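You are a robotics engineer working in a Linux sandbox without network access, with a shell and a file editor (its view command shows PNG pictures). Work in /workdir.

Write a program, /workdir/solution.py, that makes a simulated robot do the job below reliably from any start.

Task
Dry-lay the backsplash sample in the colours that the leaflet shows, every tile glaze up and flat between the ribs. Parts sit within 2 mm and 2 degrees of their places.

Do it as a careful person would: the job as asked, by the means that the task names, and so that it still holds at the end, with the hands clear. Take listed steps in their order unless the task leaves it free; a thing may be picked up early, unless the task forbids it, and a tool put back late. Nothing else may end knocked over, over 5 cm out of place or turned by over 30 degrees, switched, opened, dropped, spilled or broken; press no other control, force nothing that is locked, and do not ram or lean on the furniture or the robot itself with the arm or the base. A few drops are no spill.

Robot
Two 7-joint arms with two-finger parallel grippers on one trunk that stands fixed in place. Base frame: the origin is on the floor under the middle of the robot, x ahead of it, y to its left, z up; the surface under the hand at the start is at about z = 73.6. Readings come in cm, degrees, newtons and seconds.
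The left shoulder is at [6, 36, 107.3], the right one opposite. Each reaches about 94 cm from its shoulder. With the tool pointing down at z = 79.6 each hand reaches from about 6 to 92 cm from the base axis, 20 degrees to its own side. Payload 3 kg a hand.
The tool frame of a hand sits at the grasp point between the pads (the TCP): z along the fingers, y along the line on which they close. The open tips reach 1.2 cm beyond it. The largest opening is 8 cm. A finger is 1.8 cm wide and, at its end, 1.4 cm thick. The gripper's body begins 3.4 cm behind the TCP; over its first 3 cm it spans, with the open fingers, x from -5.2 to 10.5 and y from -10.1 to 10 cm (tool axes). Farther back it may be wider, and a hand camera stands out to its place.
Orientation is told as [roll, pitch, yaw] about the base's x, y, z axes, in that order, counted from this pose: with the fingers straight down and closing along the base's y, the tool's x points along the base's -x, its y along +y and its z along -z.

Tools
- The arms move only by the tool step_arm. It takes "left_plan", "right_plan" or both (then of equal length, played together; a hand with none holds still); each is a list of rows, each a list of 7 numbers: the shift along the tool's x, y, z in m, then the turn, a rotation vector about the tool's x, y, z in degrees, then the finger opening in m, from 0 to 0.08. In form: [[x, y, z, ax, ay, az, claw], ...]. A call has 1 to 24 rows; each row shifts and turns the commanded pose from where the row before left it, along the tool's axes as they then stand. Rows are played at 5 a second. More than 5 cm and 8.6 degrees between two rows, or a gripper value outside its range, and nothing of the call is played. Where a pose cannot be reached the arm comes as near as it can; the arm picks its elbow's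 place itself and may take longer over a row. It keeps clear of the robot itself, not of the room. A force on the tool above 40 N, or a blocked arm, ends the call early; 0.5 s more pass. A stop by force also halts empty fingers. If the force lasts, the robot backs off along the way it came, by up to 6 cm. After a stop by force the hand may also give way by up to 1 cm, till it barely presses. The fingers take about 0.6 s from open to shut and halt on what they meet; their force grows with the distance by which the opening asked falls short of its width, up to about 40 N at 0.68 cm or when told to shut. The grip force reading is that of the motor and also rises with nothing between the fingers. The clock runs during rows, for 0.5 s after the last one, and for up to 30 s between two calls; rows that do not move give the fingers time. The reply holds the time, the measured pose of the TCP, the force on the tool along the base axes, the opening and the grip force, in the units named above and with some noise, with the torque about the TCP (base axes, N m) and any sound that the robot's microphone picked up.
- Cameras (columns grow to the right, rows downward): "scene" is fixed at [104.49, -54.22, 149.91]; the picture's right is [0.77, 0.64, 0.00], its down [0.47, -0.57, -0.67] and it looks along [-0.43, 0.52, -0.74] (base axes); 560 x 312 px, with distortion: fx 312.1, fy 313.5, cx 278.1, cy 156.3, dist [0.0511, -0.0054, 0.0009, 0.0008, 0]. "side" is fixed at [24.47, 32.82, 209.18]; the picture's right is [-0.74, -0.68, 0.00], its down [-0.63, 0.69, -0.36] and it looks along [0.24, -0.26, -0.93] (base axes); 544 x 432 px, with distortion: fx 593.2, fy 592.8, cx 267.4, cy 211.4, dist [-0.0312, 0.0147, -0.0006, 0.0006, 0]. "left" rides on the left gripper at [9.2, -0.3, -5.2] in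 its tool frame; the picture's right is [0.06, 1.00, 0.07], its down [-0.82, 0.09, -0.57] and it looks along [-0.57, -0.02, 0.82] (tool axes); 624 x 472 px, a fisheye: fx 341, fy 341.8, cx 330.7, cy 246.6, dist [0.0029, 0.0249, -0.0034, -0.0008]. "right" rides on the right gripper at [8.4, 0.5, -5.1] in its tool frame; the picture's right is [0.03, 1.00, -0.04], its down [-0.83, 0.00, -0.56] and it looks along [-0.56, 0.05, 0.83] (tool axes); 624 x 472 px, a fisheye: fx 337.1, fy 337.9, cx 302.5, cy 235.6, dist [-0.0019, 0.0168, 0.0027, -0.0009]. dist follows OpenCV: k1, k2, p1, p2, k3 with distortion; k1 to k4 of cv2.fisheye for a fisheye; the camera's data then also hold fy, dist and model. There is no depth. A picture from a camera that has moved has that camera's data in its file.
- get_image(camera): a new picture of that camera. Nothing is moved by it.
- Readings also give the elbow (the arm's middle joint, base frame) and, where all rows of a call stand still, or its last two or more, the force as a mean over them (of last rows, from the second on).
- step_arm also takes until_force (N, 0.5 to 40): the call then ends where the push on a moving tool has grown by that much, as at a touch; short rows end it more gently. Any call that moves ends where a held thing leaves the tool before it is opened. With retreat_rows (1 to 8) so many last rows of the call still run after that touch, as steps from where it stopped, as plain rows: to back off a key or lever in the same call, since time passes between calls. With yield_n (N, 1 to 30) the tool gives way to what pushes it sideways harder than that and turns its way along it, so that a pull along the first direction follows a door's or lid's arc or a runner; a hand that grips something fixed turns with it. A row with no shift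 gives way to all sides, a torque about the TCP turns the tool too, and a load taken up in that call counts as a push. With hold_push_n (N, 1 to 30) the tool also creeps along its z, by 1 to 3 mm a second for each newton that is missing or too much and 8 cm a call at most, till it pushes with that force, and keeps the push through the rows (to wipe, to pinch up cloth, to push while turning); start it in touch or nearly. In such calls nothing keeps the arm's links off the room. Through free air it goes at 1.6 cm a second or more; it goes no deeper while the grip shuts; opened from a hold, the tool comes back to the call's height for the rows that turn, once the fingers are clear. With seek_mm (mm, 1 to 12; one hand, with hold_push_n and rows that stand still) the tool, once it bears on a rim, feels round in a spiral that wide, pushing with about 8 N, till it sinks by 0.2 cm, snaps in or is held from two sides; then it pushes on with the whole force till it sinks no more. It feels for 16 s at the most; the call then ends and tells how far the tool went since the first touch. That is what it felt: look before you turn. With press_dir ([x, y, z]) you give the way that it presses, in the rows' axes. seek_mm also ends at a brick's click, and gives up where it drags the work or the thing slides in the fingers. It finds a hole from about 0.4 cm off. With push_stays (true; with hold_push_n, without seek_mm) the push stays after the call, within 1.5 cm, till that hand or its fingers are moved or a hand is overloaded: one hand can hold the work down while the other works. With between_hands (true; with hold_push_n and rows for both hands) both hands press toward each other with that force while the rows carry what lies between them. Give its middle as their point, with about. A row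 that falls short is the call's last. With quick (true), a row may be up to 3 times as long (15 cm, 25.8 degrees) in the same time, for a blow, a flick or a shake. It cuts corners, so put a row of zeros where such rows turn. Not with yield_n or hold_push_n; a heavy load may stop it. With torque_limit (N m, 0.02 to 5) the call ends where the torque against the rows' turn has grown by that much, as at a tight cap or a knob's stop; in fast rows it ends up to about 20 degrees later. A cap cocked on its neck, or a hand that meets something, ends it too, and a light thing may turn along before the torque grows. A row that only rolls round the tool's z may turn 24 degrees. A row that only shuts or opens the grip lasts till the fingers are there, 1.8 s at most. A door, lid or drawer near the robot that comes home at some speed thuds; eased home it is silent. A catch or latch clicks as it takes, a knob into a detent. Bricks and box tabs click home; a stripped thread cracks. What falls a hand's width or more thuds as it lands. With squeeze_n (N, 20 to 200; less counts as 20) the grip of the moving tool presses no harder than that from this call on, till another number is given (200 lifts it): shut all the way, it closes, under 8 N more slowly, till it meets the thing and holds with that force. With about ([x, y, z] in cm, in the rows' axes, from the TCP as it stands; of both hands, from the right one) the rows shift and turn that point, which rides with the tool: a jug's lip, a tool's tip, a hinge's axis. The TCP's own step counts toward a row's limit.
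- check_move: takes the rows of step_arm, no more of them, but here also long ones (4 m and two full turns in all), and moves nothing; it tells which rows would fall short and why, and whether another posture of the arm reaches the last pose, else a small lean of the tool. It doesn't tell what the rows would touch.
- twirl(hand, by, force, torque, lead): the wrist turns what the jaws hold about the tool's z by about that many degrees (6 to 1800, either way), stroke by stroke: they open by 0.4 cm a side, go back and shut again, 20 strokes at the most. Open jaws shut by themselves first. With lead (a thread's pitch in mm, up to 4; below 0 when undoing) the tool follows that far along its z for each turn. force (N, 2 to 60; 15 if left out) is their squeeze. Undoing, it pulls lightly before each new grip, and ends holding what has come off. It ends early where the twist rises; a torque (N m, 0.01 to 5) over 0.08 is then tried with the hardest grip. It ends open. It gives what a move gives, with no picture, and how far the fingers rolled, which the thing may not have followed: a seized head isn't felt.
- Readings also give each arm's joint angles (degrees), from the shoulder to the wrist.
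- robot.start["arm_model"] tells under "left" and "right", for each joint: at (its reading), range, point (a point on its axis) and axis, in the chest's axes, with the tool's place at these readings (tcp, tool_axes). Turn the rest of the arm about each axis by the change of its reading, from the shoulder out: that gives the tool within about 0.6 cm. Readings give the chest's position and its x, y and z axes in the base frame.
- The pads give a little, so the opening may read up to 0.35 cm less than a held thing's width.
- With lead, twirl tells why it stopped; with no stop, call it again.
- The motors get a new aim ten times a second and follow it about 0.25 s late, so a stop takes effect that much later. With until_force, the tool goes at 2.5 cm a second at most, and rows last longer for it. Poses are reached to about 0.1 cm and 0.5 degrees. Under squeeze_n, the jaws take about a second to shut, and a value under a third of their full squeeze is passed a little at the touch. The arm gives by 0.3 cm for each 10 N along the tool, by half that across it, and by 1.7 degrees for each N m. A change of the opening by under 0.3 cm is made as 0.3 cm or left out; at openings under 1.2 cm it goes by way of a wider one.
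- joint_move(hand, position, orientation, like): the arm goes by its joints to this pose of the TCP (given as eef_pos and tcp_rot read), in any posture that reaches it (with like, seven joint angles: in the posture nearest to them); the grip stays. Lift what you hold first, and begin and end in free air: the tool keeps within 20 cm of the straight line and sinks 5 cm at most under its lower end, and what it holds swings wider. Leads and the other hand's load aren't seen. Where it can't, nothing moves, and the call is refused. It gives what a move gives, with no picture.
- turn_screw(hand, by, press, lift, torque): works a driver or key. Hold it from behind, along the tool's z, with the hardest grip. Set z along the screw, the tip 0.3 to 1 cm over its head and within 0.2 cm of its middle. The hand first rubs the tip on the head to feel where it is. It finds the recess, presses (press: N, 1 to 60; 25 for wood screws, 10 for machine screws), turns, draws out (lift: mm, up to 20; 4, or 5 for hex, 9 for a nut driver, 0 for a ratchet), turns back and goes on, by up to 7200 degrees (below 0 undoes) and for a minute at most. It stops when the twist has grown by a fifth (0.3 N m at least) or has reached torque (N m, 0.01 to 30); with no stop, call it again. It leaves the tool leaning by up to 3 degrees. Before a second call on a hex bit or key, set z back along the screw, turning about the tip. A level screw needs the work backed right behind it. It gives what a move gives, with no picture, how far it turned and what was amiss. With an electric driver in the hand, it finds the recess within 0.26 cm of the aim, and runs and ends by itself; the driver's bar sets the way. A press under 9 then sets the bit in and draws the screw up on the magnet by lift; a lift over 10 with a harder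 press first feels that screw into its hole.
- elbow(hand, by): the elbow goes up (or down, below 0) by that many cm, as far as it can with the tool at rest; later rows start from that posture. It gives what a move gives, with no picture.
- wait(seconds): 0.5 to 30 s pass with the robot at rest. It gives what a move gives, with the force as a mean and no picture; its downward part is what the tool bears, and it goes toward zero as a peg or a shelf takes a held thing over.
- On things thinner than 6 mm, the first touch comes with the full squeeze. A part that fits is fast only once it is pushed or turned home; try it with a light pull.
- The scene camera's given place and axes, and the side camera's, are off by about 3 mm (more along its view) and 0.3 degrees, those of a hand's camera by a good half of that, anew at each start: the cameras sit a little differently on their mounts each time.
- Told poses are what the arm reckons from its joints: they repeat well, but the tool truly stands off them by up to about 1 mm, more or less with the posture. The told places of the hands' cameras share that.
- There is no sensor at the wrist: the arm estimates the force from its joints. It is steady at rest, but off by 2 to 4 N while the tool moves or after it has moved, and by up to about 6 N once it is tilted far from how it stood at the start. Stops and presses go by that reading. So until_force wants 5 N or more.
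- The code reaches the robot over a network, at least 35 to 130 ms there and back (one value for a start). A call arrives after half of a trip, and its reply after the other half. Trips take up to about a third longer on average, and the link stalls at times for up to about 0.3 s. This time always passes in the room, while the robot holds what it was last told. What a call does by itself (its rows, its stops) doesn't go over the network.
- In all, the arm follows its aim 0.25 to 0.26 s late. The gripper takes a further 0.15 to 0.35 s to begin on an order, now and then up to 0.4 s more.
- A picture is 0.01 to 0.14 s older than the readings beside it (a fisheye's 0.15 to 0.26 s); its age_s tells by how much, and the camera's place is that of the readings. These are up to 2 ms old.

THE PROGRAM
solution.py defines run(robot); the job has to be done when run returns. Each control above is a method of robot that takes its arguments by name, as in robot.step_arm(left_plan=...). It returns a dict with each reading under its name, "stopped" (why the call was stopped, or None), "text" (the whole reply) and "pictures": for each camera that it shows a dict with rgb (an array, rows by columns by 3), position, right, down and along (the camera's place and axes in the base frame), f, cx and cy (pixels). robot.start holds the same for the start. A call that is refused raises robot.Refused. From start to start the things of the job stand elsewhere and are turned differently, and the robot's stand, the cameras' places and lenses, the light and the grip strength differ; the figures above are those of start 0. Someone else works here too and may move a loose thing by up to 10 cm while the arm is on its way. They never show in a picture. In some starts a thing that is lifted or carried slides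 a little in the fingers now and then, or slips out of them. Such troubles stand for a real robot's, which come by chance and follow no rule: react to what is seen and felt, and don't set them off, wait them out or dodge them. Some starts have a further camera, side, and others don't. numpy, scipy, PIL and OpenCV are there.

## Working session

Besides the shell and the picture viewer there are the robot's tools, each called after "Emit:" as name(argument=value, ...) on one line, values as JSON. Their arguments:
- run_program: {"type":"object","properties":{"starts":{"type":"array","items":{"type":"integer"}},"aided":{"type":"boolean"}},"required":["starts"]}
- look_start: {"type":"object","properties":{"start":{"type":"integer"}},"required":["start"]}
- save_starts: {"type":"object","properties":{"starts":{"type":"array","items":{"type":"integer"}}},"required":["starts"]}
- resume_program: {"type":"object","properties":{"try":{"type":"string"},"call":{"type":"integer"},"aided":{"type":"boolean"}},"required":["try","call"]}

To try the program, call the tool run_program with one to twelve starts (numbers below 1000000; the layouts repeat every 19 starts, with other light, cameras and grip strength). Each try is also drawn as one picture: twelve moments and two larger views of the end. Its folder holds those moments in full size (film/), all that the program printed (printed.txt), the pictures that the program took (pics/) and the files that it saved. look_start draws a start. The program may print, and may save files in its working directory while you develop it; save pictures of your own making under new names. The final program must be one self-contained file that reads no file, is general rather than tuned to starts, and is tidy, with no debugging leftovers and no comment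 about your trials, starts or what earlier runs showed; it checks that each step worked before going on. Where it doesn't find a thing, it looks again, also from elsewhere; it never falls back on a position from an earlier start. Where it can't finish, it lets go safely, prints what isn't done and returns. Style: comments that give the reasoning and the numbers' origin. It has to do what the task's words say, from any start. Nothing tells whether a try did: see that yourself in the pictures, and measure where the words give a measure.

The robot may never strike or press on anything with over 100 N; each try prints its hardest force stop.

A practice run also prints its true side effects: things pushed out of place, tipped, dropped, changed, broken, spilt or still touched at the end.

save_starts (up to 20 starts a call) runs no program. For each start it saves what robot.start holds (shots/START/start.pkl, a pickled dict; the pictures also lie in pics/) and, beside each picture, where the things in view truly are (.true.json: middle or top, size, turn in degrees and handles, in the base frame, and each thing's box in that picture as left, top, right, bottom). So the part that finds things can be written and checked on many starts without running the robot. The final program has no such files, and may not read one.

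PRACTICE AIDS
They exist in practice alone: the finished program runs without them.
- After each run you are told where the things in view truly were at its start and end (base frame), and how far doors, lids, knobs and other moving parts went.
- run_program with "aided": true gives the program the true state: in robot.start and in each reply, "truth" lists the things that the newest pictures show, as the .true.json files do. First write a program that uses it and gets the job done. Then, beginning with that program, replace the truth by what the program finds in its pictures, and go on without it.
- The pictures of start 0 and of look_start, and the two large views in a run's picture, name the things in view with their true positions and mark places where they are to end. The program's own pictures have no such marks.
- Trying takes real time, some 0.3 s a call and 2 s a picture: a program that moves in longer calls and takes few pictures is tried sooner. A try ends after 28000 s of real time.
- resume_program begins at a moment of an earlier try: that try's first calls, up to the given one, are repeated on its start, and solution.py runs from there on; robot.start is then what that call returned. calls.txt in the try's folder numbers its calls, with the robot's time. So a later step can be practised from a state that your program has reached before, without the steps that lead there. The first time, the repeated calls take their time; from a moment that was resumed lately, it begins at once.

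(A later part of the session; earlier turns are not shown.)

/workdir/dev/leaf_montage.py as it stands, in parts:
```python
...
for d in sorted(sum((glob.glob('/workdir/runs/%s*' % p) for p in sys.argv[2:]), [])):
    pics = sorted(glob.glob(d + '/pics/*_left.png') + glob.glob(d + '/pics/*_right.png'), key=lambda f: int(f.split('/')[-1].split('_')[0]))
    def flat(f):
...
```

View /tmp/leaf021.png

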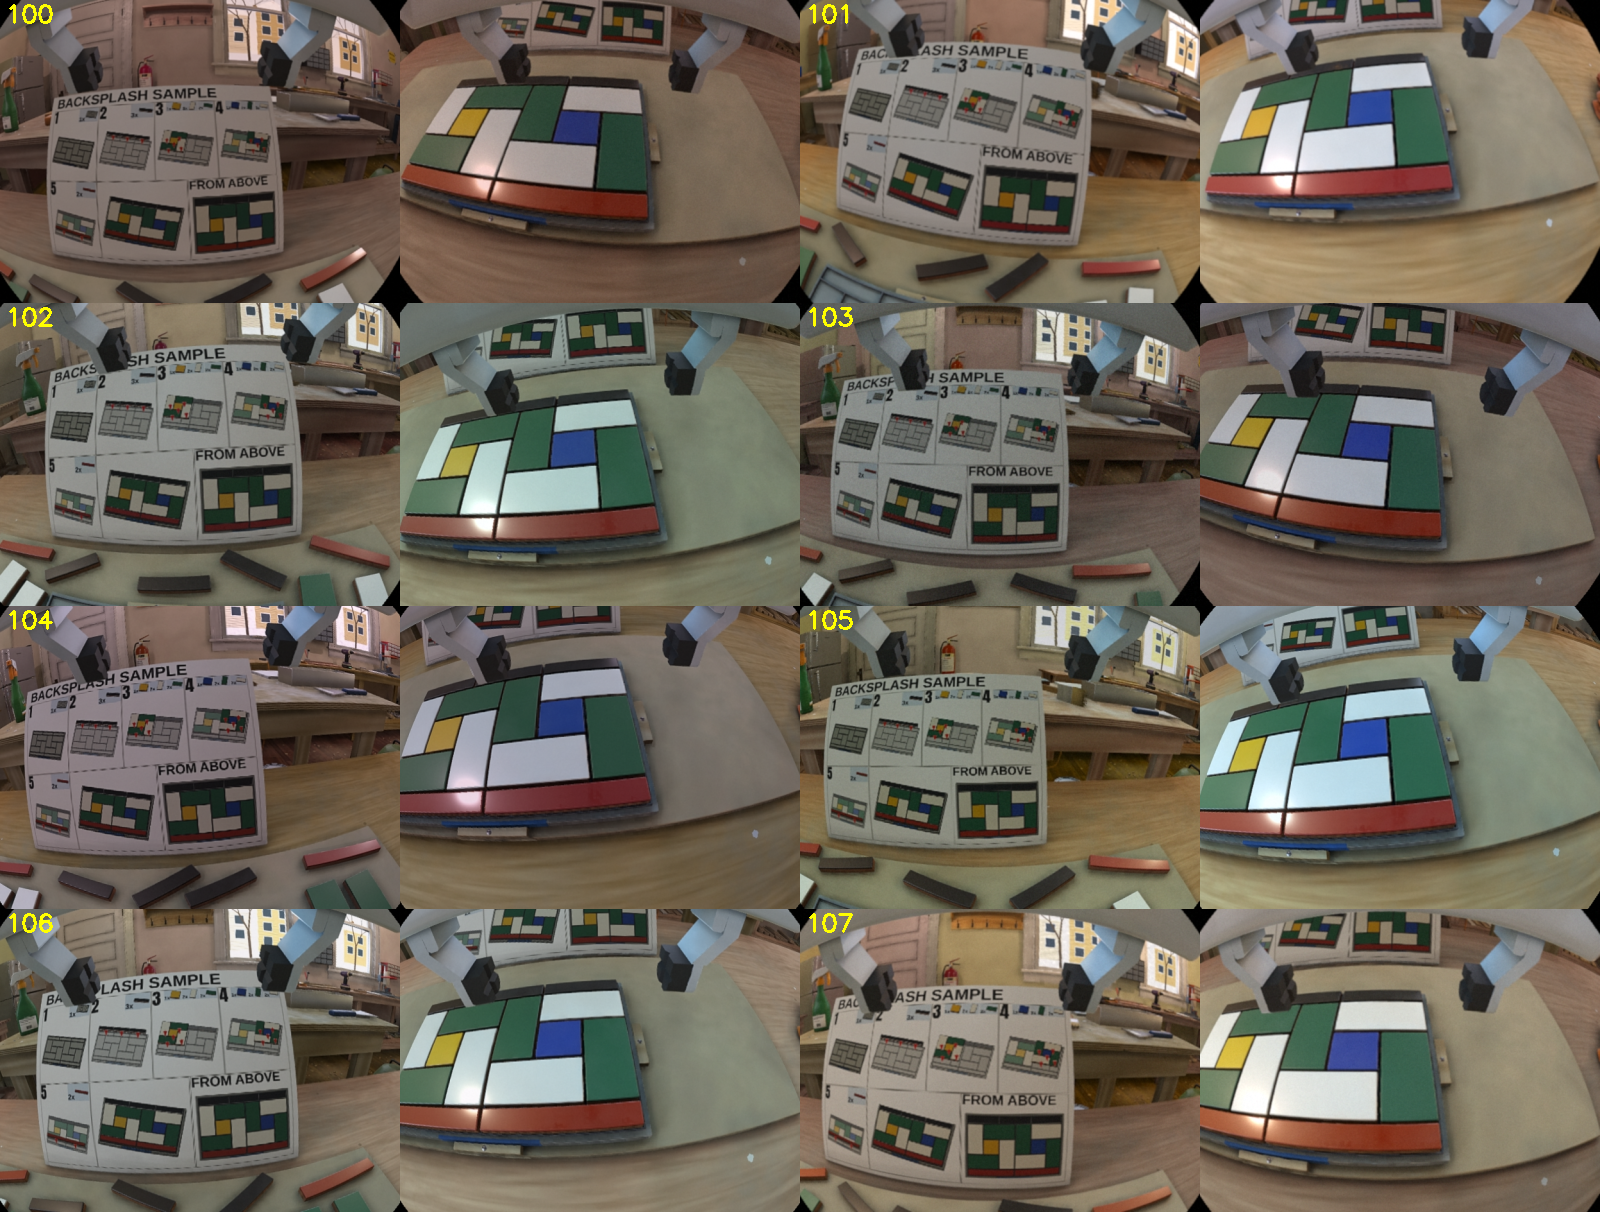

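Emit:
run_program(starts=[108,109,110,111,112,113,114,115,116,117,118])

```text
start 108: the program ran to its end; ended at 1353 s after 741 calls; force stops 1, the hardest at 40 N; side effects: none; picture: runs/022_start108/film.png
truly, at the start (base frame, cm): black border tile middle [82.9, -20.0, 76.4], turned -71.0 degrees; black border tile middle [83.3, -3.5, 76.4], turned -121.0 degrees; black border tile middle [84.3, 5.9, 76.4], turned -119.0 degrees; green oblong tile middle [75.7, 16.3, 76.4], turned -174.0 degrees; white oblong tile middle [70.7, -34.3, 76.4], turned -172.0 degrees; yellow square tile middle [71.5, 31.8, 76.4], turned 176.0 degrees; white oblong tile middle [63.2, 26.4, 76.4], turned -22.0 degrees; green oblong tile middle [63.7, 18.5, 76.4], turned 173.0 degrees; white oblong tile middle [75.4, 24.9, 76.4], turned -5.0 degrees; green oblong tile middle [56.5, -33.3, 76.4], turned 171.0 degrees; blue square tile middle [63.4, -40.2, 76.4], turned 37.0 degrees; green oblong tile middle [57.3, -23.7, 76.4], turned 171.0 degrees; white oblong tile middle [72.7, -26.6, 76.4], turned 169.0 degrees; red border tile middle [80.8, -35.4, 76.4], turned 79.0 degrees; red border tile middle [87.2, 22.7, 76.4], turned 87.0 degrees; ribbed backer board middle [66.2, -4.2, 76.7], turned -95.0 degrees
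truly, at the end (base frame, cm): black border tile middle [76.2, 5.1, 77.6], turned -95.0 degrees; black border tile middle [75.1, -5.1, 77.6], turned -95.0 degrees; black border tile middle [74.2, -15.3, 77.6], turned -95.0 degrees; green oblong tile middle [71.8, 0.4, 77.6], turned 85.0 degrees; white oblong tile middle [70.4, -14.8, 77.6], turned -96.0 degrees; yellow square tile middle [67.0, 3.5, 77.6], turned 174.0 degrees; white oblong tile middle [70.0, 8.2, 77.6], turned -5.0 degrees; green oblong tile middle [62.1, 6.5, 77.6], turned 84.0 degrees; white oblong tile middle [60.6, -8.8, 77.6], turned -95.0 degrees; green oblong tile middle [62.5, -16.7, 77.6], turned 174.0 degrees; blue square tile middle [65.5, -11.8, 77.6], turned 84.0 degrees; green oblong tile middle [68.6, -6.9, 77.6], turned 174.0 degrees; white oblong tile middle [63.9, -1.4, 77.6], turned 174.0 degrees; red border tile middle [58.1, 4.3, 77.6], turned 84.0 degrees; red border tile middle [56.6, -11.0, 77.6], turned 84.0 degrees; orange crew t-shirt middle [60.2, -60.6, 79.0], its own corners (two of the hem, then the upper outer ends) [[50.8, -60.5, 74.9], [61.4, -58.9, 74.8], [51.0, -72.7, 75.8], [53.9, -54.0, 74.7]], the middle of its top edge [70.9, -64.8, 75.1], 12% lying open
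Tile 2 (black): the tile slipped out of the fingers.
Tile 4 (yellow): the tile slipped out of the fingers.
Tile 5 (green): the tile slipped out of the fingers.
Tile 7 (green): the green tile is not where it was.
Tile 7 (green): the green tile is not where it was.
Tile 7 (green): the green tile is not where it was.
Tile 7 (green): the green tile is not where it was.
Tile 7 (green): the green tile is not where it was.
All tiles are laid and checked.

start 109: the program ran to its end; ended at 948 s after 532 calls; force stops 0; side effects: none; picture: runs/022_start109/film.png
truly, at the start (base frame, cm): black border tile middle [81.0, -28.7, 75.5], turned -88.0 degrees; black border tile middle [82.5, -12.9, 75.5], turned 71.0 degrees; black border tile middle [82.7, -1.1, 75.5], turned 90.0 degrees; green oblong tile middle [77.5, 16.4, 75.5], turned 9.0 degrees; white oblong tile middle [71.5, -34.3, 75.5], turned 180.0 degrees; yellow square tile middle [71.8, 22.6, 75.5], turned -46.0 degrees; white oblong tile middle [63.1, 15.2, 75.5], turned 166.0 degrees; green oblong tile middle [57.3, -40.9, 75.5], turned 172.0 degrees; white oblong tile middle [76.1, 7.6, 75.5], turned 12.0 degrees; green oblong tile middle [69.8, -43.7, 75.5], turned -21.0 degrees; blue square tile middle [61.6, -49.0, 75.5], turned -168.0 degrees; green oblong tile middle [58.3, -32.9, 75.5], turned 168.0 degrees; white oblong tile middle [63.0, 7.7, 75.5], turned -8.0 degrees; red border tile middle [80.7, -43.7, 75.5], turned -114.0 degrees; red border tile middle [85.5, 15.1, 75.5], turned 73.0 degrees; ribbed backer board middle [66.6, -12.9, 75.8], turned -95.0 degrees
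truly, at the end (base frame, cm): black border tile middle [75.6, -13.8, 76.7], turned -95.0 degrees; black border tile middle [76.5, -3.6, 76.7], turned 85.0 degrees; black border tile middle [74.6, -24.0, 76.7], turned 85.0 degrees; green oblong tile middle [62.5, -2.3, 76.7], turned -95.0 degrees; white oblong tile middle [64.4, -10.1, 76.7], turned 175.0 degrees; yellow square tile middle [67.3, -5.3, 76.7], turned -95.0 degrees; white oblong tile middle [70.8, -23.6, 76.7], turned -95.0 degrees; green oblong tile middle [68.9, -15.7, 76.7], turned 175.0 degrees; white oblong tile middle [61.1, -17.5, 76.7], turned -95.0 degrees; green oblong tile middle [62.9, -25.4, 76.7], turned -5.0 degrees; blue square tile middle [65.9, -20.5, 76.7], turned 175.0 degrees; green oblong tile middle [72.2, -8.3, 76.7], turned -95.0 degrees; white oblong tile middle [70.4, -0.5, 76.7], turned -5.0 degrees; red border tile middle [58.5, -4.4, 76.7], turned -95.0 degrees; red border tile middle [57.0, -19.7, 76.7], turned 85.0 degrees; orange crew t-shirt middle [60.8, -69.4, 78.1], its own corners (two of the hem, then the upper outer ends) [[51.4, -69.3, 74.0], [62.0, -67.7, 73.9], [51.6, -81.5, 74.9], [54.5, -62.8, 73.8]], the middle of its top edge [71.5, -73.6, 74.2], 12% lying open
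Tile 1 (black): the black tile leaves the fingers no room.
All tiles are laid and checked.

start 110: the program ran to its end; ended at 966 s after 543 calls; force stops 0; side effects: none; picture: runs/022_start110/film.png
truly, at the start (base frame, cm): black border tile middle [83.8, -14.1, 76.0], turned -80.0 degrees; black border tile middle [84.7, -0.1, 76.0], turned -120.0 degrees; black border tile middle [83.4, 10.4, 76.0], turned 129.0 degrees; green oblong tile middle [62.7, 23.9, 76.0], turned 175.0 degrees; white oblong tile middle [76.2, -30.0, 76.0], turned -163.0 degrees; yellow square tile middle [69.0, 31.2, 76.0], turned -59.0 degrees; white oblong tile middle [62.4, 17.2, 76.0], turned 1.0 degrees; green oblong tile middle [62.5, -25.0, 76.0], turned -1.0 degrees; white oblong tile middle [74.3, -22.3, 76.0], turned 177.0 degrees; green oblong tile middle [74.4, 23.3, 76.0], turned 172.0 degrees; blue square tile middle [69.8, -37.2, 76.0], turned -150.0 degrees; green oblong tile middle [63.4, -31.6, 76.0], turned 8.0 degrees; white oblong tile middle [73.5, 17.1, 76.0], turned 171.0 degrees; red border tile middle [84.6, -32.6, 76.0], turned -92.0 degrees; red border tile middle [85.3, 22.3, 76.0], turned 87.0 degrees; ribbed backer board middle [68.4, -2.9, 76.3], turned -89.0 degrees
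truly, at the end (base frame, cm): black border tile middle [76.9, -2.7, 77.2], turned -89.0 degrees; black border tile middle [77.1, -12.4, 77.2], turned -88.0 degrees; black border tile middle [76.7, 7.0, 77.2], turned 92.0 degrees; green oblong tile middle [73.2, 2.1, 77.2], turned 91.0 degrees; white oblong tile middle [73.5, -12.5, 77.2], turned -88.0 degrees; yellow square tile middle [68.3, 4.4, 77.2], turned -89.0 degrees; white oblong tile middle [70.6, 9.3, 77.2], turned 1.0 degrees; green oblong tile middle [63.3, 6.7, 77.2], turned 91.0 degrees; white oblong tile middle [65.9, -0.5, 77.2], turned -179.0 degrees; green oblong tile middle [66.3, -15.1, 77.2], turned -179.0 degrees; blue square tile middle [68.6, -10.2, 77.2], turned -179.0 degrees; green oblong tile middle [70.9, -5.3, 77.2], turned 1.0 degrees; white oblong tile middle [63.7, -7.9, 77.2], turned 91.0 degrees; red border tile middle [59.7, 4.1, 77.2], turned -88.0 degrees; red border tile middle [60.0, -10.4, 77.2], turned 91.0 degrees; orange crew t-shirt middle [69.0, -59.7, 78.7], its own corners (two of the hem, then the upper outer ends) [[59.7, -60.7, 74.6], [70.0, -57.8, 74.5], [61.3, -72.8, 75.5], [62.0, -53.9, 74.4]], the middle of its top edge [80.1, -62.6, 74.8], 12% lying open
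Tile 15 (red): the tile slipped out of the fingers.
All tiles are laid and checked.

start 111: the program ran to its end; ended at 1030 s after 588 calls; force stops 0; side effects: none; picture: runs/022_start111/film.png
truly, at the start (base frame, cm): black border tile middle [84.4, -10.5, 75.5], turned 115.0 degrees; black border tile middle [82.1, 1.7, 75.5], turned 89.0 degrees; black border tile middle [81.6, 12.9, 75.5], turned -82.0 degrees; green oblong tile middle [72.6, 21.8, 75.5], turned -162.0 degrees; white oblong tile middle [70.5, 29.4, 75.5], turned 27.0 degrees; yellow square tile middle [71.6, -34.5, 75.5], turned 33.0 degrees; white oblong tile middle [64.4, -27.2, 75.5], turned -178.0 degrees; green oblong tile middle [77.2, -27.0, 75.5], turned 179.0 degrees; white oblong tile middle [76.9, -19.3, 75.5], turned -173.0 degrees; green oblong tile middle [60.8, 19.6, 75.5], turned 16.0 degrees; blue square tile middle [62.7, 35.1, 75.5], turned 175.0 degrees; green oblong tile middle [58.3, 26.6, 75.5], turned -168.0 degrees; white oblong tile middle [63.4, -20.2, 75.5], turned -176.0 degrees; red border tile middle [86.5, -26.4, 75.5], turned 99.0 degrees; red border tile middle [82.1, 26.9, 75.5], turned 109.0 degrees; ribbed backer board middle [67.1, -0.3, 75.7], turned -85.0 degrees
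truly, at the end (base frame, cm): black border tile middle [75.9, 0.4, 76.7], turned 95.0 degrees; black border tile middle [76.7, -9.6, 76.7], turned 95.0 degrees; black border tile middle [75.0, 10.4, 76.7], turned -85.0 degrees; green oblong tile middle [71.7, 5.1, 76.7], turned 95.0 degrees; white oblong tile middle [68.6, 12.3, 76.7], turned 5.0 degrees; yellow square tile middle [66.5, 7.2, 76.7], turned 95.0 degrees; white oblong tile middle [64.4, 2.0, 76.7], turned -175.0 degrees; green oblong tile middle [69.8, -2.6, 76.7], turned -175.0 degrees; white oblong tile middle [62.6, -5.7, 76.7], turned -85.0 degrees; green oblong tile middle [61.3, 9.3, 76.7], turned -85.0 degrees; blue square tile middle [67.7, -7.8, 76.7], turned 95.0 degrees; green oblong tile middle [65.7, -13.0, 76.7], turned -175.0 degrees; white oblong tile middle [72.9, -9.9, 76.7], turned -85.0 degrees; red border tile middle [59.0, -8.5, 76.7], turned 95.0 degrees; red border tile middle [57.7, 6.5, 76.7], turned 95.0 degrees; orange crew t-shirt middle [71.0, -56.9, 78.1], its own corners (two of the hem, then the upper outer ends) [[61.7, -58.5, 74.0], [71.8, -55.0, 73.9], [64.0, -70.4, 74.9], [63.7, -51.6, 73.8]], the middle of its top edge [82.2, -59.2, 74.2], 12% lying open
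Tile 2 (black): the black tile leaves the fingers no room.
Tile 3 (black): the black tile leaves the fingers no room.
Tile 5 (green): the green tile is not where it was.
All tiles are laid and checked.

start 112: the program ran to its end; ended at 939 s after 540 calls; force stops 2, the hardest at 40 N; side effects: none; picture: runs/022_start112/film.png
truly, at the start (base frame, cm): black border tile middle [77.6, -10.5, 75.6], turned 78.0 degrees; black border tile middle [78.2, 2.9, 75.6], turned 80.0 degrees; black border tile middle [81.4, 14.6, 75.6], turned -107.0 degrees; green oblong tile middle [56.3, -16.0, 75.6], turned 177.0 degrees; white oblong tile middle [68.9, -23.8, 75.6], turned 177.0 degrees; yellow square tile middle [65.3, 39.8, 75.6], turned 154.0 degrees; white oblong tile middle [55.9, -23.2, 75.6], turned 177.0 degrees; green oblong tile middle [59.5, 25.5, 75.6], turned 177.0 degrees; white oblong tile middle [69.2, -16.6, 75.6], turned -168.0 degrees; green oblong tile middle [72.0, 33.4, 75.6], turned -175.0 degrees; blue square tile middle [62.3, -31.0, 75.6], turned 93.0 degrees; green oblong tile middle [57.9, 34.1, 75.6], turned 176.0 degrees; white oblong tile middle [70.7, 24.9, 75.6], turned 169.0 degrees; red border tile middle [78.0, -24.3, 75.6], turned 100.0 degrees; red border tile middle [81.3, 32.6, 75.6], turned 97.0 degrees; ribbed backer board middle [63.0, 4.6, 75.9], turned -93.0 degrees
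truly, at the end (base frame, cm): black border tile middle [71.7, 4.1, 76.8], turned 87.0 degrees; black border tile middle [72.2, 14.2, 76.8], turned 87.0 degrees; black border tile middle [71.2, -5.8, 76.8], turned -93.0 degrees; green oblong tile middle [65.4, 2.0, 76.8], turned 177.0 degrees; white oblong tile middle [67.5, -5.6, 76.8], turned -93.0 degrees; yellow square tile middle [63.3, 12.1, 76.8], turned 177.0 degrees; white oblong tile middle [57.7, -0.1, 76.8], turned -93.0 degrees; green oblong tile middle [68.2, 9.3, 76.8], turned 87.0 degrees; white oblong tile middle [60.5, 7.2, 76.8], turned 177.0 degrees; green oblong tile middle [59.8, -7.8, 76.8], turned 177.0 degrees; blue square tile middle [62.5, -2.9, 76.8], turned 177.0 degrees; green oblong tile middle [58.5, 14.9, 76.8], turned 87.0 degrees; white oblong tile middle [66.1, 16.9, 76.8], turned 177.0 degrees; red border tile middle [53.9, -2.5, 76.8], turned 87.0 degrees; red border tile middle [54.6, 12.5, 76.8], turned 87.0 degrees; orange crew t-shirt middle [59.4, -52.1, 78.2], its own corners (two of the hem, then the upper outer ends) [[50.0, -52.4, 74.2], [60.5, -50.3, 74.0], [50.7, -64.5, 75.1], [52.9, -45.8, 74.0]], the middle of its top edge [70.3, -55.8, 74.3], 12% lying open
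Tile 12 (green): the green tile is not where it was.
Tile 13 (white): the tile has slid in the fingers.
All tiles are laid and checked.

start 113: the program ran to its end; ended at 876 s after 530 calls; force stops 1, the hardest at 40 N; side effects: none; picture: runs/022_start113/film.png
truly, at the start (base frame, cm): black border tile middle [76.9, -10.7, 76.7], turned 135.0 degrees; black border tile middle [77.4, 0.7, 76.7], turned -104.0 degrees; black border tile middle [75.7, 15.0, 76.7], turned 69.0 degrees; green oblong tile middle [65.3, 20.4, 76.7], turned -171.0 degrees; white oblong tile middle [51.8, 27.6, 76.7], turned -174.0 degrees; yellow square tile middle [59.8, 34.9, 76.7], turned 21.0 degrees; white oblong tile middle [68.2, -29.0, 76.7], turned 167.0 degrees; green oblong tile middle [52.9, 20.3, 76.7], turned -177.0 degrees; white oblong tile middle [64.5, 29.6, 76.7], turned 26.0 degrees; green oblong tile middle [54.6, -20.9, 76.7], turned -3.0 degrees; blue square tile middle [62.2, -35.1, 76.7], turned -146.0 degrees; green oblong tile middle [54.5, -29.0, 76.7], turned 4.0 degrees; white oblong tile middle [66.7, -20.4, 76.7], turned 172.0 degrees; red border tile middle [77.4, -29.6, 76.7], turned -95.0 degrees; red border tile middle [75.4, 30.0, 76.7], turned 109.0 degrees; ribbed backer board middle [59.7, -0.1, 77.0], turned -87.0 degrees
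truly, at the end (base frame, cm): black border tile middle [67.9, 10.4, 77.9], turned -87.0 degrees; black border tile middle [69.0, -9.5, 77.9], turned -87.0 degrees; black border tile middle [68.4, 0.5, 77.9], turned 93.0 degrees; green oblong tile middle [64.4, 5.2, 77.9], turned 93.0 degrees; white oblong tile middle [61.5, 12.5, 77.9], turned -177.0 degrees; yellow square tile middle [59.3, 7.4, 77.9], turned -87.0 degrees; white oblong tile middle [65.2, -9.7, 77.9], turned -87.0 degrees; green oblong tile middle [54.2, 9.6, 77.9], turned 93.0 degrees; white oblong tile middle [55.0, -5.3, 77.9], turned -87.0 degrees; green oblong tile middle [62.3, -2.4, 77.9], turned 3.0 degrees; blue square tile middle [60.1, -7.5, 77.9], turned -177.0 degrees; green oblong tile middle [57.9, -12.6, 77.9], turned 3.0 degrees; white oblong tile middle [57.1, 2.3, 77.9], turned -177.0 degrees; red border tile middle [51.5, -8.0, 77.9], turned -87.0 degrees; red border tile middle [50.6, 6.9, 77.9], turned 93.0 degrees; orange crew t-shirt middle [62.1, -56.8, 79.4], its own corners (two of the hem, then the upper outer ends) [[52.8, -58.1, 75.3], [63.1, -54.9, 75.1], [54.8, -70.1, 76.2], [55.0, -51.2, 75.1]], the middle of its top edge [73.3, -59.3, 75.5], 12% lying open
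Tile 2 (black): the tile slipped out of the fingers.
Tile 12 (green): the tile slipped out of the fingers.
All tiles are laid and checked.

start 114: the program ran to its end; ended at 1052 s after 566 calls; force stops 0; side effects: none; picture: runs/022_start114/film.png
truly, at the start (base frame, cm): black border tile middle [78.5, -11.1, 75.3], turned -96.0 degrees; black border tile middle [77.1, 1.0, 75.3], turned -83.0 degrees; black border tile middle [79.1, 14.2, 75.3], turned -95.0 degrees; green oblong tile middle [70.5, 20.6, 75.3], turned -177.0 degrees; white oblong tile middle [71.1, -28.2, 75.3], turned -177.0 degrees; yellow square tile middle [63.1, 36.2, 75.3], turned 90.0 degrees; white oblong tile middle [56.8, -30.8, 75.3], turned 173.0 degrees; green oblong tile middle [58.0, 21.8, 75.3], turned -170.0 degrees; white oblong tile middle [57.2, 30.2, 75.3], turned 175.0 degrees; green oblong tile middle [70.2, 28.9, 75.3], turned 18.0 degrees; blue square tile middle [65.1, -36.0, 75.3], turned -12.0 degrees; green oblong tile middle [57.0, -23.5, 75.3], turned -172.0 degrees; white oblong tile middle [69.1, -21.6, 75.3], turned 176.0 degrees; red border tile middle [79.6, -28.1, 75.3], turned 95.0 degrees; red border tile middle [78.9, 30.4, 75.3], turned 91.0 degrees; ribbed backer board middle [63.1, -0.2, 75.6], turned -89.0 degrees
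truly, at the end (base frame, cm): black border tile middle [72.2, -0.1, 76.6], turned -89.0 degrees; black border tile middle [72.0, 10.3, 76.6], turned -89.0 degrees; black border tile middle [72.4, -10.4, 76.6], turned -89.0 degrees; green oblong tile middle [68.2, 5.0, 76.6], turned 91.0 degrees; white oblong tile middle [68.5, -10.5, 76.6], turned -89.0 degrees; yellow square tile middle [63.0, 7.5, 76.6], turned 91.0 degrees; white oblong tile middle [58.1, -5.5, 76.6], turned -89.0 degrees; green oblong tile middle [57.8, 10.0, 76.6], turned 91.0 degrees; white oblong tile middle [65.5, 12.7, 76.6], turned -179.0 degrees; green oblong tile middle [60.8, -13.2, 76.6], turned 1.0 degrees; blue square tile middle [63.2, -8.0, 76.6], turned 1.0 degrees; green oblong tile middle [65.7, -2.8, 76.6], turned -179.0 degrees; white oblong tile middle [60.5, 2.3, 76.6], turned -179.0 degrees; red border tile middle [54.0, 7.4, 76.6], turned 91.0 degrees; red border tile middle [54.2, -8.2, 76.6], turned -89.0 degrees; orange crew t-shirt middle [63.5, -57.0, 77.9], its own corners (two of the hem, then the upper outer ends) [[54.2, -57.9, 73.9], [64.5, -55.2, 73.7], [55.7, -70.0, 74.8], [56.6, -51.2, 73.7]], the middle of its top edge [74.6, -60.0, 74.0], 12% lying open
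Tile 2 (black): the tile slipped out of the fingers.
All tiles are laid and checked.

start 115: the program ran to its end; ended at 907 s after 536 calls; force stops 0; side effects: none; picture: runs/022_start115/film.png
truly, at the start (base frame, cm): black border tile middle [80.2, -13.1, 75.9], turned 76.0 degrees; black border tile middle [80.3, 2.3, 75.9], turned -80.0 degrees; black border tile middle [79.2, 12.7, 75.9], turned -136.0 degrees; green oblong tile middle [59.5, -30.6, 75.9], turned 31.0 degrees; white oblong tile middle [71.2, -28.0, 75.9], turned 174.0 degrees; yellow square tile middle [64.3, 33.7, 75.9], turned -94.0 degrees; white oblong tile middle [69.7, 20.3, 75.9], turned -177.0 degrees; green oblong tile middle [72.6, -21.1, 75.9], turned -9.0 degrees; white oblong tile middle [55.9, 27.6, 75.9], turned -175.0 degrees; green oblong tile middle [59.8, -22.5, 75.9], turned 9.0 degrees; blue square tile middle [64.8, -35.6, 75.9], turned 152.0 degrees; green oblong tile middle [58.0, 19.8, 75.9], turned 4.0 degrees; white oblong tile middle [68.3, 26.9, 75.9], turned -175.0 degrees; red border tile middle [80.5, -29.7, 75.9], turned 82.0 degrees; red border tile middle [77.9, 29.7, 75.9], turned 93.0 degrees; ribbed backer board middle [63.5, -0.8, 76.2], turned -87.0 degrees
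truly, at the end (base frame, cm): black border tile middle [72.2, -0.4, 77.1], turned 93.0 degrees; black border tile middle [72.7, -10.3, 77.1], turned -87.0 degrees; black border tile middle [71.7, 9.6, 77.1], turned 93.0 degrees; green oblong tile middle [61.6, -13.4, 77.1], turned 3.0 degrees; white oblong tile middle [69.0, -10.5, 77.1], turned -87.0 degrees; yellow square tile middle [63.1, 6.7, 77.1], turned -177.0 degrees; white oblong tile middle [65.4, 11.7, 77.1], turned -177.0 degrees; green oblong tile middle [66.1, -3.2, 77.1], turned 3.0 degrees; white oblong tile middle [60.9, 1.6, 77.1], turned -177.0 degrees; green oblong tile middle [58.1, 8.9, 77.1], turned 93.0 degrees; blue square tile middle [63.9, -8.3, 77.1], turned 93.0 degrees; green oblong tile middle [68.2, 4.4, 77.1], turned -87.0 degrees; white oblong tile middle [58.8, -6.0, 77.1], turned 93.0 degrees; red border tile middle [55.2, -8.7, 77.1], turned 93.0 degrees; red border tile middle [54.4, 6.2, 77.1], turned 93.0 degrees; orange crew t-shirt middle [65.6, -57.5, 78.6], its own corners (two of the hem, then the upper outer ends) [[56.3, -58.8, 74.5], [66.6, -55.6, 74.4], [58.2, -70.8, 75.4], [58.5, -51.9, 74.3]], the middle of its top edge [76.8, -60.1, 74.7], 12% lying open
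All tiles are laid and checked.

start 116: the program ran to its end; ended at 891 s after 534 calls; force stops 0; side effects: none; picture: runs/022_start116/film.png
truly, at the start (base frame, cm): black border tile middle [79.9, -11.5, 76.2], turned -114.0 degrees; black border tile middle [80.1, 0.1, 76.2], turned -78.0 degrees; black border tile middle [81.5, 13.1, 76.2], turned 124.0 degrees; green oblong tile middle [54.1, -18.1, 76.2], turned -10.0 degrees; white oblong tile middle [60.7, 33.4, 76.2], turned 168.0 degrees; yellow square tile middle [60.7, -33.8, 76.2], turned 94.0 degrees; white oblong tile middle [73.0, 21.4, 76.2], turned 164.0 degrees; green oblong tile middle [59.2, 23.8, 76.2], turned -10.0 degrees; white oblong tile middle [67.3, -19.9, 76.2], turned 174.0 degrees; green oblong tile middle [75.0, 28.2, 76.2], turned 165.0 degrees; blue square tile middle [68.0, 37.7, 76.2], turned -120.0 degrees; green oblong tile middle [65.9, -27.2, 76.2], turned -15.0 degrees; white oblong tile middle [54.6, -25.5, 76.2], turned 161.0 degrees; red border tile middle [76.4, -29.1, 76.2], turned 64.0 degrees; red border tile middle [84.2, 29.2, 76.2], turned 84.0 degrees; orange crew t-shirt middle [56.6, -54.2, 78.8], its own corners (two of the hem, then the upper outer ends) [[47.2, -53.9, 74.7], [57.8, -52.5, 74.6], [47.2, -66.1, 75.6], [50.4, -47.5, 74.5]], the middle of its top edge [67.2, -58.5, 74.9], 12% lying open
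truly, at the end (base frame, cm): black border tile middle [72.4, 1.2, 77.4], turned -96.0 degrees; black border tile middle [71.2, -8.9, 77.4], turned -97.0 degrees; black border tile middle [73.4, 11.3, 77.4], turned 83.0 degrees; green oblong tile middle [65.7, -0.6, 77.4], turned -6.0 degrees; white oblong tile middle [61.3, 5.0, 77.4], turned 174.0 degrees; yellow square tile middle [64.3, 9.7, 77.4], turned 174.0 degrees; white oblong tile middle [67.5, 14.5, 77.4], turned 174.0 degrees; green oblong tile middle [69.1, 6.6, 77.4], turned -97.0 degrees; white oblong tile middle [67.5, -8.4, 77.4], turned -96.0 degrees; green oblong tile middle [59.6, 12.8, 77.4], turned 84.0 degrees; blue square tile middle [62.7, -5.4, 77.4], turned 174.0 degrees; green oblong tile middle [59.6, -10.1, 77.4], turned -6.0 degrees; white oblong tile middle [58.0, -2.3, 77.4], turned -96.0 degrees; red border tile middle [55.5, 10.8, 77.4], turned 84.0 degrees; red border tile middle [53.9, -4.4, 77.4], turned 84.0 degrees; orange crew t-shirt middle [56.6, -54.2, 78.8], its own corners (two of the hem, then the upper outer ends) [[47.2, -53.9, 74.7], [57.8, -52.5, 74.6], [47.2, -66.1, 75.6], [50.4, -47.5, 74.5]], the middle of its top edge [67.2, -58.5, 74.9], 12% lying open
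Tile 6 (white): the tile slipped out of the fingers.
Tile 8 (white): the tile slipped out of the fingers.
All tiles are laid and checked.

start 117: the program ran to its end; ended at 883 s after 527 calls; force stops 0; side effects: none; picture: runs/022_start117/film.png
truly, at the start (base frame, cm): black border tile middle [76.7, 4.1, 74.8], turned 66.0 degrees; black border tile middle [74.3, 14.6, 74.8], turned 77.0 degrees; black border tile middle [73.1, 25.5, 74.8], turned 85.0 degrees; green oblong tile middle [65.5, 34.5, 74.8], turned -176.0 degrees; white oblong tile middle [66.1, 41.4, 74.8], turned -163.0 degrees; yellow square tile middle [57.6, 47.0, 74.8], turned -98.0 degrees; white oblong tile middle [57.6, -13.4, 74.8], turned 178.0 degrees; green oblong tile middle [68.7, -12.4, 74.8], turned -176.0 degrees; white oblong tile middle [52.6, 40.5, 74.8], turned -176.0 degrees; green oblong tile middle [53.0, 33.6, 74.8], turned 19.0 degrees; blue square tile middle [61.4, -20.3, 74.8], turned -86.0 degrees; green oblong tile middle [68.2, -4.2, 74.8], turned 3.0 degrees; white oblong tile middle [54.6, -5.4, 74.8], turned -180.0 degrees; red border tile middle [76.6, -10.1, 74.8], turned 93.0 degrees; red border tile middle [73.7, 40.5, 74.8], turned 91.0 degrees; ribbed backer board middle [59.9, 14.0, 75.0], turned -86.0 degrees
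truly, at the end (base frame, cm): black border tile middle [68.9, 5.1, 75.9], turned 94.0 degrees; black border tile middle [68.2, 14.6, 75.9], turned 94.0 degrees; black border tile middle [67.6, 24.2, 75.9], turned 94.0 degrees; green oblong tile middle [64.4, 19.1, 75.9], turned 94.0 degrees; white oblong tile middle [55.5, 8.9, 75.9], turned 94.0 degrees; yellow square tile middle [59.4, 21.2, 75.9], turned -86.0 degrees; white oblong tile middle [65.3, 4.8, 75.9], turned -86.0 degrees; green oblong tile middle [62.5, 11.8, 75.9], turned -176.0 degrees; white oblong tile middle [61.5, 26.1, 75.9], turned -176.0 degrees; green oblong tile middle [54.5, 23.3, 75.9], turned -86.0 degrees; blue square tile middle [60.3, 6.8, 75.9], turned 4.0 degrees; green oblong tile middle [58.3, 1.9, 75.9], turned 4.0 degrees; white oblong tile middle [57.3, 16.3, 75.9], turned -176.0 degrees; red border tile middle [52.0, 6.3, 75.9], turned 94.0 degrees; red border tile middle [51.0, 20.6, 75.9], turned 94.0 degrees; orange crew t-shirt middle [62.9, -42.7, 77.5], its own corners (two of the hem, then the upper outer ends) [[53.6, -44.1, 73.4], [63.8, -40.8, 73.2], [55.8, -56.1, 74.3], [55.7, -37.2, 73.2]], the middle of its top edge [74.1, -45.1, 73.6], 12% lying open
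Tile 8 (white): the white tile leaves the fingers no room.
All tiles are laid and checked.

start 118: the program ran to its end; ended at 888 s after 518 calls; force stops 0; side effects: none; picture: runs/022_start118/film.png
truly, at the start (base frame, cm): black border tile middle [75.5, -16.8, 76.2], turned 111.0 degrees; black border tile middle [77.3, -5.6, 76.2], turned 78.0 degrees; black border tile middle [77.5, 5.4, 76.2], turned -66.0 degrees; green oblong tile middle [54.3, -33.8, 76.2], turned -166.0 degrees; white oblong tile middle [67.5, 13.9, 76.2], turned -2.0 degrees; yellow square tile middle [57.9, -40.6, 76.2], turned 147.0 degrees; white oblong tile middle [66.6, -35.1, 76.2], turned -168.0 degrees; green oblong tile middle [55.7, 14.4, 76.2], turned -14.0 degrees; white oblong tile middle [64.6, -26.9, 76.2], turned -175.0 degrees; green oblong tile middle [67.7, 21.1, 76.2], turned 178.0 degrees; blue square tile middle [60.4, 27.5, 76.2], turned -31.0 degrees; green oblong tile middle [54.8, 21.5, 76.2], turned 178.0 degrees; white oblong tile middle [52.7, -26.8, 76.2], turned -172.0 degrees; red border tile middle [74.3, -35.8, 76.2], turned 102.0 degrees; red border tile middle [76.2, 21.2, 76.2], turned 78.0 degrees; ribbed backer board middle [59.5, -6.6, 76.4], turned -92.0 degrees
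truly, at the end (base frame, cm): black border tile middle [68.6, 3.0, 77.4], turned 88.0 degrees; black border tile middle [68.3, -7.0, 77.4], turned 88.0 degrees; black border tile middle [67.9, -16.9, 77.4], turned -92.0 degrees; green oblong tile middle [61.9, -9.2, 77.4], turned 178.0 degrees; white oblong tile middle [62.5, 5.7, 77.4], turned -2.0 degrees; yellow square tile middle [59.8, 0.8, 77.4], turned 178.0 degrees; white oblong tile middle [54.4, -11.5, 77.4], turned -92.0 degrees; green oblong tile middle [64.7, -1.8, 77.4], turned -92.0 degrees; white oblong tile middle [64.2, -16.8, 77.4], turned -92.0 degrees; green oblong tile middle [56.7, -19.0, 77.4], turned 179.0 degrees; blue square tile middle [59.4, -14.1, 77.4], turned -92.0 degrees; green oblong tile middle [54.9, 3.5, 77.4], turned 88.0 degrees; white oblong tile middle [57.2, -4.0, 77.4], turned 178.0 degrees; red border tile middle [50.6, -13.9, 77.4], turned 88.0 degrees; red border tile middle [51.0, 1.1, 77.4], turned 88.0 degrees; orange crew t-shirt middle [57.0, -63.3, 78.8], its own corners (two of the hem, then the upper outer ends) [[47.6, -63.8, 74.7], [58.0, -61.6, 74.6], [48.5, -75.9, 75.6], [50.3, -57.2, 74.5]], the middle of its top edge [67.9, -66.9, 74.9], 12% lying open
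All tiles are laid and checked.
```

```bash
cd /workdir && cat > dev/ends2.txt <<'EOF'
108: k 76.2 5.1 77.6 -95;k 75.1 -5.1 77.6 -95;k 74.2 -15.3 77.6 -95;g 71.8 0.4 77.6 85;w 70.4 -14.8 77.6 -96;y 67.0 3.5 77.6 174;w 70.0 8.2 77.6 -5;g 62.1 6.5 77.6 84;w 60.6 -8.8 77.6 -95;g 62.5 -16.7 77.6 174;u 65.5 -11.8 77.6 84;g 68.6 -6.9 77.6 174;w 63.9 -1.4 77.6 174;r 58.1 4.3 77.6 84;r 56.6 -11.0 77.6 84|66.2 -4.2 76.7 -95
109: k 75.6 -13.8 76.7 -95;k 76.5 -3.6 76.7 85;k 74.6 -24.0 76.7 85;g 62.5 -2.3 76.7 -95;w 64.4 -10.1 76.7 175;y 67.3 -5.3 76.7 -95;w 70.8 -23.6 76.7 -95;g 68.9 -15.7 76.7 175;w 61.1 -17.5 76.7 -95;g 62.9 -25.4 76.7 -5;u 65.9 -20.5 76.7 175;g 72.2 -8.3 76.7 -95;w 70.4 -0.5 76.7 -5;r 58.5 -4.4 76.7 -95;r 57.0 -19.7 76.7 85|66.6 -12.9 75.8 -95
110: k 76.9 -2.7 77.2 -89;k 77.1 -12.4 77.2 -88;k 76.7 7.0 77.2 92;g 73.2 2.1 77.2 91;w 73.5 -12.5 77.2 -88;y 68.3 4.4 77.2 -89;w 70.6 9.3 77.2 1;g 63.3 6.7 77.2 91;w 65.9 -0.5 77.2 -179;g 66.3 -15.1 77.2 -179;u 68.6 -10.2 77.2 -179;g 70.9 -5.3 77.2 1;w 63.7 -7.9 77.2 91;r 59.7 4.1 77.2 -88;r 60.0 -10.4 77.2 91|68.4 -2.9 76.3 -89
111: k 75.9 0.4 76.7 95;k 76.7 -9.6 76.7 95;k 75.0 10.4 76.7 -85;g 71.7 5.1 76.7 95;w 68.6 12.3 76.7 5;y 66.5 7.2 76.7 95;w 64.4 2.0 76.7 -175;g 69.8 -2.6 76.7 -175;w 62.6 -5.7 76.7 -85;g 61.3 9.3 76.7 -85;u 67.7 -7.8 76.7 95;g 65.7 -13.0 76.7 -175;w 72.9 -9.9 76.7 -85;r 59.0 -8.5 76.7 95;r 57.7 6.5 76.7 95|67.1 -0.3 75.7 -85
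112: k 71.7 4.1 76.8 87;k 72.2 14.2 76.8 87;k 71.2 -5.8 76.8 -93;g 65.4 2.0 76.8 177;w 67.5 -5.6 76.8 -93;y 63.3 12.1 76.8 177;w 57.7 -0.1 76.8 -93;g 68.2 9.3 76.8 87;w 60.5 7.2 76.8 177;g 59.8 -7.8 76.8 177;u 62.5 -2.9 76.8 177;g 58.5 14.9 76.8 87;w 66.1 16.9 76.8 177;r 53.9 -2.5 76.8 87;r 54.6 12.5 76.8 87|63.0 4.6 75.9 -93
113: k 67.9 10.4 77.9 -87;k 69.0 -9.5 77.9 -87;k 68.4 0.5 77.9 93;g 64.4 5.2 77.9 93;w 61.5 12.5 77.9 -177;y 59.3 7.4 77.9 -87;w 65.2 -9.7 77.9 -87;g 54.2 9.6 77.9 93;w 55.0 -5.3 77.9 -87;g 62.3 -2.4 77.9 3;u 60.1 -7.5 77.9 -177;g 57.9 -12.6 77.9 3;w 57.1 2.3 77.9 -177;r 51.5 -8.0 77.9 -87;r 50.6 6.9 77.9 93|59.7 -0.1 77.0 -87
114: k 72.2 -0.1 76.6 -89;k 72.0 10.3 76.6 -89;k 72.4 -10.4 76.6 -89;g 68.2 5.0 76.6 91;w 68.5 -10.5 76.6 -89;y 63.0 7.5 76.6 91;w 58.1 -5.5 76.6 -89;g 57.8 10.0 76.6 91;w 65.5 12.7 76.6 -179;g 60.8 -13.2 76.6 1;u 63.2 -8.0 76.6 1;g 65.7 -2.8 76.6 -179;w 60.5 2.3 76.6 -179;r 54.0 7.4 76.6 91;r 54.2 -8.2 76.6 -89|63.1 -0.2 75.6 -89
115: k 72.2 -0.4 77.1 93;k 72.7 -10.3 77.1 -87;k 71.7 9.6 77.1 93;g 61.6 -13.4 77.1 3;w 69.0 -10.5 77.1 -87;y 63.1 6.7 77.1 -177;w 65.4 11.7 77.1 -177;g 66.1 -3.2 77.1 3;w 60.9 1.6 77.1 -177;g 58.1 8.9 77.1 93;u 63.9 -8.3 77.1 93;g 68.2 4.4 77.1 -87;w 58.8 -6.0 77.1 93;r 55.2 -8.7 77.1 93;r 54.4 6.2 77.1 93|63.5 -0.8 76.2 -87
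116: k 72.4 1.2 77.4 -96;k 71.2 -8.9 77.4 -97;k 73.4 11.3 77.4 83;g 65.7 -0.6 77.4 -6;w 61.3 5.0 77.4 174;y 64.3 9.7 77.4 174;w 67.5 14.5 77.4 174;g 69.1 6.6 77.4 -97;w 67.5 -8.4 77.4 -96;g 59.6 12.8 77.4 84;u 62.7 -5.4 77.4 174;g 59.6 -10.1 77.4 -6;w 58.0 -2.3 77.4 -96;r 55.5 10.8 77.4 84;r 53.9 -4.4 77.4 84
117: k 68.9 5.1 75.9 94;k 68.2 14.6 75.9 94;k 67.6 24.2 75.9 94;g 64.4 19.1 75.9 94;w 55.5 8.9 75.9 94;y 59.4 21.2 75.9 -86;w 65.3 4.8 75.9 -86;g 62.5 11.8 75.9 -176;w 61.5 26.1 75.9 -176;g 54.5 23.3 75.9 -86;u 60.3 6.8 75.9 4;g 58.3 1.9 75.9 4;w 57.3 16.3 75.9 -176;r 52.0 6.3 75.9 94;r 51.0 20.6 75.9 94|59.9 14.0 75.0 -86
118: k 68.6 3.0 77.4 88;k 68.3 -7.0 77.4 88;k 67.9 -16.9 77.4 -92;g 61.9 -9.2 77.4 178;w 62.5 5.7 77.4 -2;y 59.8 0.8 77.4 178;w 54.4 -11.5 77.4 -92;g 64.7 -1.8 77.4 -92;w 64.2 -16.8 77.4 -92;g 56.7 -19.0 77.4 179;u 59.4 -14.1 77.4 -92;g 54.9 3.5 77.4 88;w 57.2 -4.0 77.4 178;r 50.6 -13.9 77.4 88;r 51.0 1.1 77.4 88|59.5 -6.6 76.4 -92
EOF
python dev/check_end.py dev/ends2.txt; cat dev/runv.py; head -c 900 runs/022_start108/calls.txt; echo; ls runs/022_start108/pics | grep png | tr '\n' ' ' | sed 's/_left.png/L/g; s/_right.png/R/g'
```

```text
108 distinct 15 colours kkkygwgwugwgwrr max off 0.10 cm max turn 0.5 z spread 0.0 pattern [66.25 -4.2  -5.51  1.02] board at start 66.2 -4.2 76.7 -95
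109 distinct 15 colours kkkygwgwugwgwrr max off 0.07 cm max turn 0.4 z spread 0.0 pattern [ 66.65 -12.92  -5.45   1.02] board at start 66.6 -12.9 75.8 -95
110 distinct 15 colours kkkygwgwugwgwrr max off 0.09 cm max turn 0.7 z spread 0.0 pattern [68.41 -2.91  1.35  0.97] board at start 68.4 -2.9 76.3 -89
111 distinct 15 colours kkkygwgwugwgwrr max off 0.08 cm max turn 0.3 z spread 0.0 pattern [67.12 -0.31  4.7   1.  ] board at start 67.1 -0.3 75.7 -85
112 distinct 15 colours kkkygwgwugwgwrr max off 0.09 cm max turn 0.1 z spread 0.0 pattern [62.96  4.6  -2.86  1.  ] board at start 63.0 4.6 75.9 -93
113 distinct 15 colours kkkygwgwugwgwrr max off 0.06 cm max turn 0.2 z spread 0.0 pattern [ 5.971e+01 -5.000e-02  3.210e+00  1.000e+00] board at start 59.7 -0.1 77.0 -87
114 distinct 15 colours kkkygwgwugwgwrr max off 0.07 cm max turn 0.0 z spread 0.0 pattern [63.14 -0.24  1.    1.03] board at start 63.1 -0.2 75.6 -89
115 distinct 15 colours kkkygwgwugwgwrr max off 0.06 cm max turn 0.2 z spread 0.0 pattern [63.51 -0.81  2.85  1.  ] board at start 63.5 -0.8 76.2 -87
116 distinct 15 colours kkkygwgwugwgwrr max off 0.10 cm max turn 0.7 z spread 0.0 pattern [63.53  2.18 -6.31  1.01] board at start 
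117 distinct 15 colours kkkygwgwugwgwrr max off 0.09 cm max turn 0.1 z spread 0.0 pattern [59.89 14.03  3.87  0.96] board at start 59.9 14.0 75.0 -86
118 distinct 15 colours kkkygwgwugwgwrr max off 0.10 cm max turn 0.9 z spread 0.0 pattern [59.56 -6.65 -1.87  1.  ] board at start 59.5 -6.6 76.4 -92
import sys; sys.path.insert(0,'/workdir/dev')
from bench import *
class Run:
    def __init__(s,d):
        s.L=pickle.load(open(f'/workdir/runs/{d}/log.pkl','rb')); s.ST=pickle.load(open(f'/workdir/runs/{d}/states.pkl','rb'))
    def state(s,i): return [x for x in s.ST if x['call']<i][-1]
    def view(s,i):
        n,k,r=s.L[i]; h=k['camera']; last=next(r for n,k,r in s.L[i::-1] if n!='get_image'); st=s.state(i)
        mount,off=st['arms'][h=='right']
        tool=Pose(last[h+'_eef_pos']+off,Rotation.from_euler('xyz',last[h+'_tcp_rot'],degrees=True).as_matrix()@DOWN)
        v=View(r['pictures'][h],mount,hand_boxes(tool,last[h+'_finger_gap'])); v.told=v.told.shifted(off); v.truth=r.get('truth'); v.tool=tool; v.gap=last[h+'_finger_gap']; return v
    def scene(s,i):
        st=s.state(i); b=board_of(st); return b,[b.tile(c,Pose(p,R)) for c,p,R in st['loose']]
1 1.6 s step_arm
2 1.6 s get_image
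3 4.3 s step_arm
4 4.4 s get_image
5 7.8 s step_arm
6 9.2 s joint_move
7 13.2 s step_arm
8 14.6 s step_arm
9 15.6 s step_arm
10 16.6 s step_arm
11 17.5 s step_arm
12 21.9 s step_arm
13 22.7 s step_arm
14 25.2 s step_arm
15 25.3 s get_image
16 29.1 s step_arm
17 29.1 s get_image
18 32.7 s step_arm
19 32.8 s get_image
20 36.2 s step_arm
21 36.2 s get_image
22 40.0 s step_arm
23 40.1 s get_image
24 44.6 s step_arm
25 46.0 s joint_move
26 50.8 s step_arm
27 52.2 s step_arm
28 53.2 s step_arm
29 54.3 s step_arm
30 55.3 s step_arm
31 60.4 s step_arm
32 61.5 s step_arm
33 64.1 s step_arm
34 64.1 s get_image
35 67.9 s step_arm
36 68.0 s get_image
37 71.6 s step_arm
38 71.6 s get_image
39 72.4 s step_arm
40 77.8 s step_arm
41 78.5 s step_arm
42 80.3 s joint_move
43 84.3 s step_arm
44 84.4 s get_image
45 88.1 s step_arm
46 88.2 s get_image
47 90.9 s step_arm
48 9
000L 000R 000_scene.png 000_side.png 002L 004R 018L 021L 023L 026L 028L 042R 045R 047R 055R 057R 060R 062R 067L 070L 075R 078R 081R 090R 103L 111L 114L 116L 140R 149R 156L 158L 163R 172R 181R 187R 191R 211L 219L 225L 236R 241R 245R 247R 266L 272L 277L 279L 281L 283L 286L 288L 290L 292L 295L 299R 303R 305R 308R 310R 312R 314R 319L 327L 331L 333L 335L 341L 345L 360L 367L 370L 390L 392L 394L 396L 398L 400L 403L 405L 409R 411R 413R 415R 417R 420R 424L 428R 430R 432R 435R 437R 439R 441R 443R 445R 447R 451R 453R 457R 460R 462R 464R 466R 468R 470R 474L 479L 482L 485L 504R 511R 515R 531R 539R 542R 559R 564R 567R 583R 591R 594R 596R 598R 617R 622R 625R 646L 652L 655L 673R 679R 683R 686R 709L 716L 722L 726L 747L 749L 753R 755R 757R 759R 764L 766L 771L 774L 789L 791L 795R 797R 
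```

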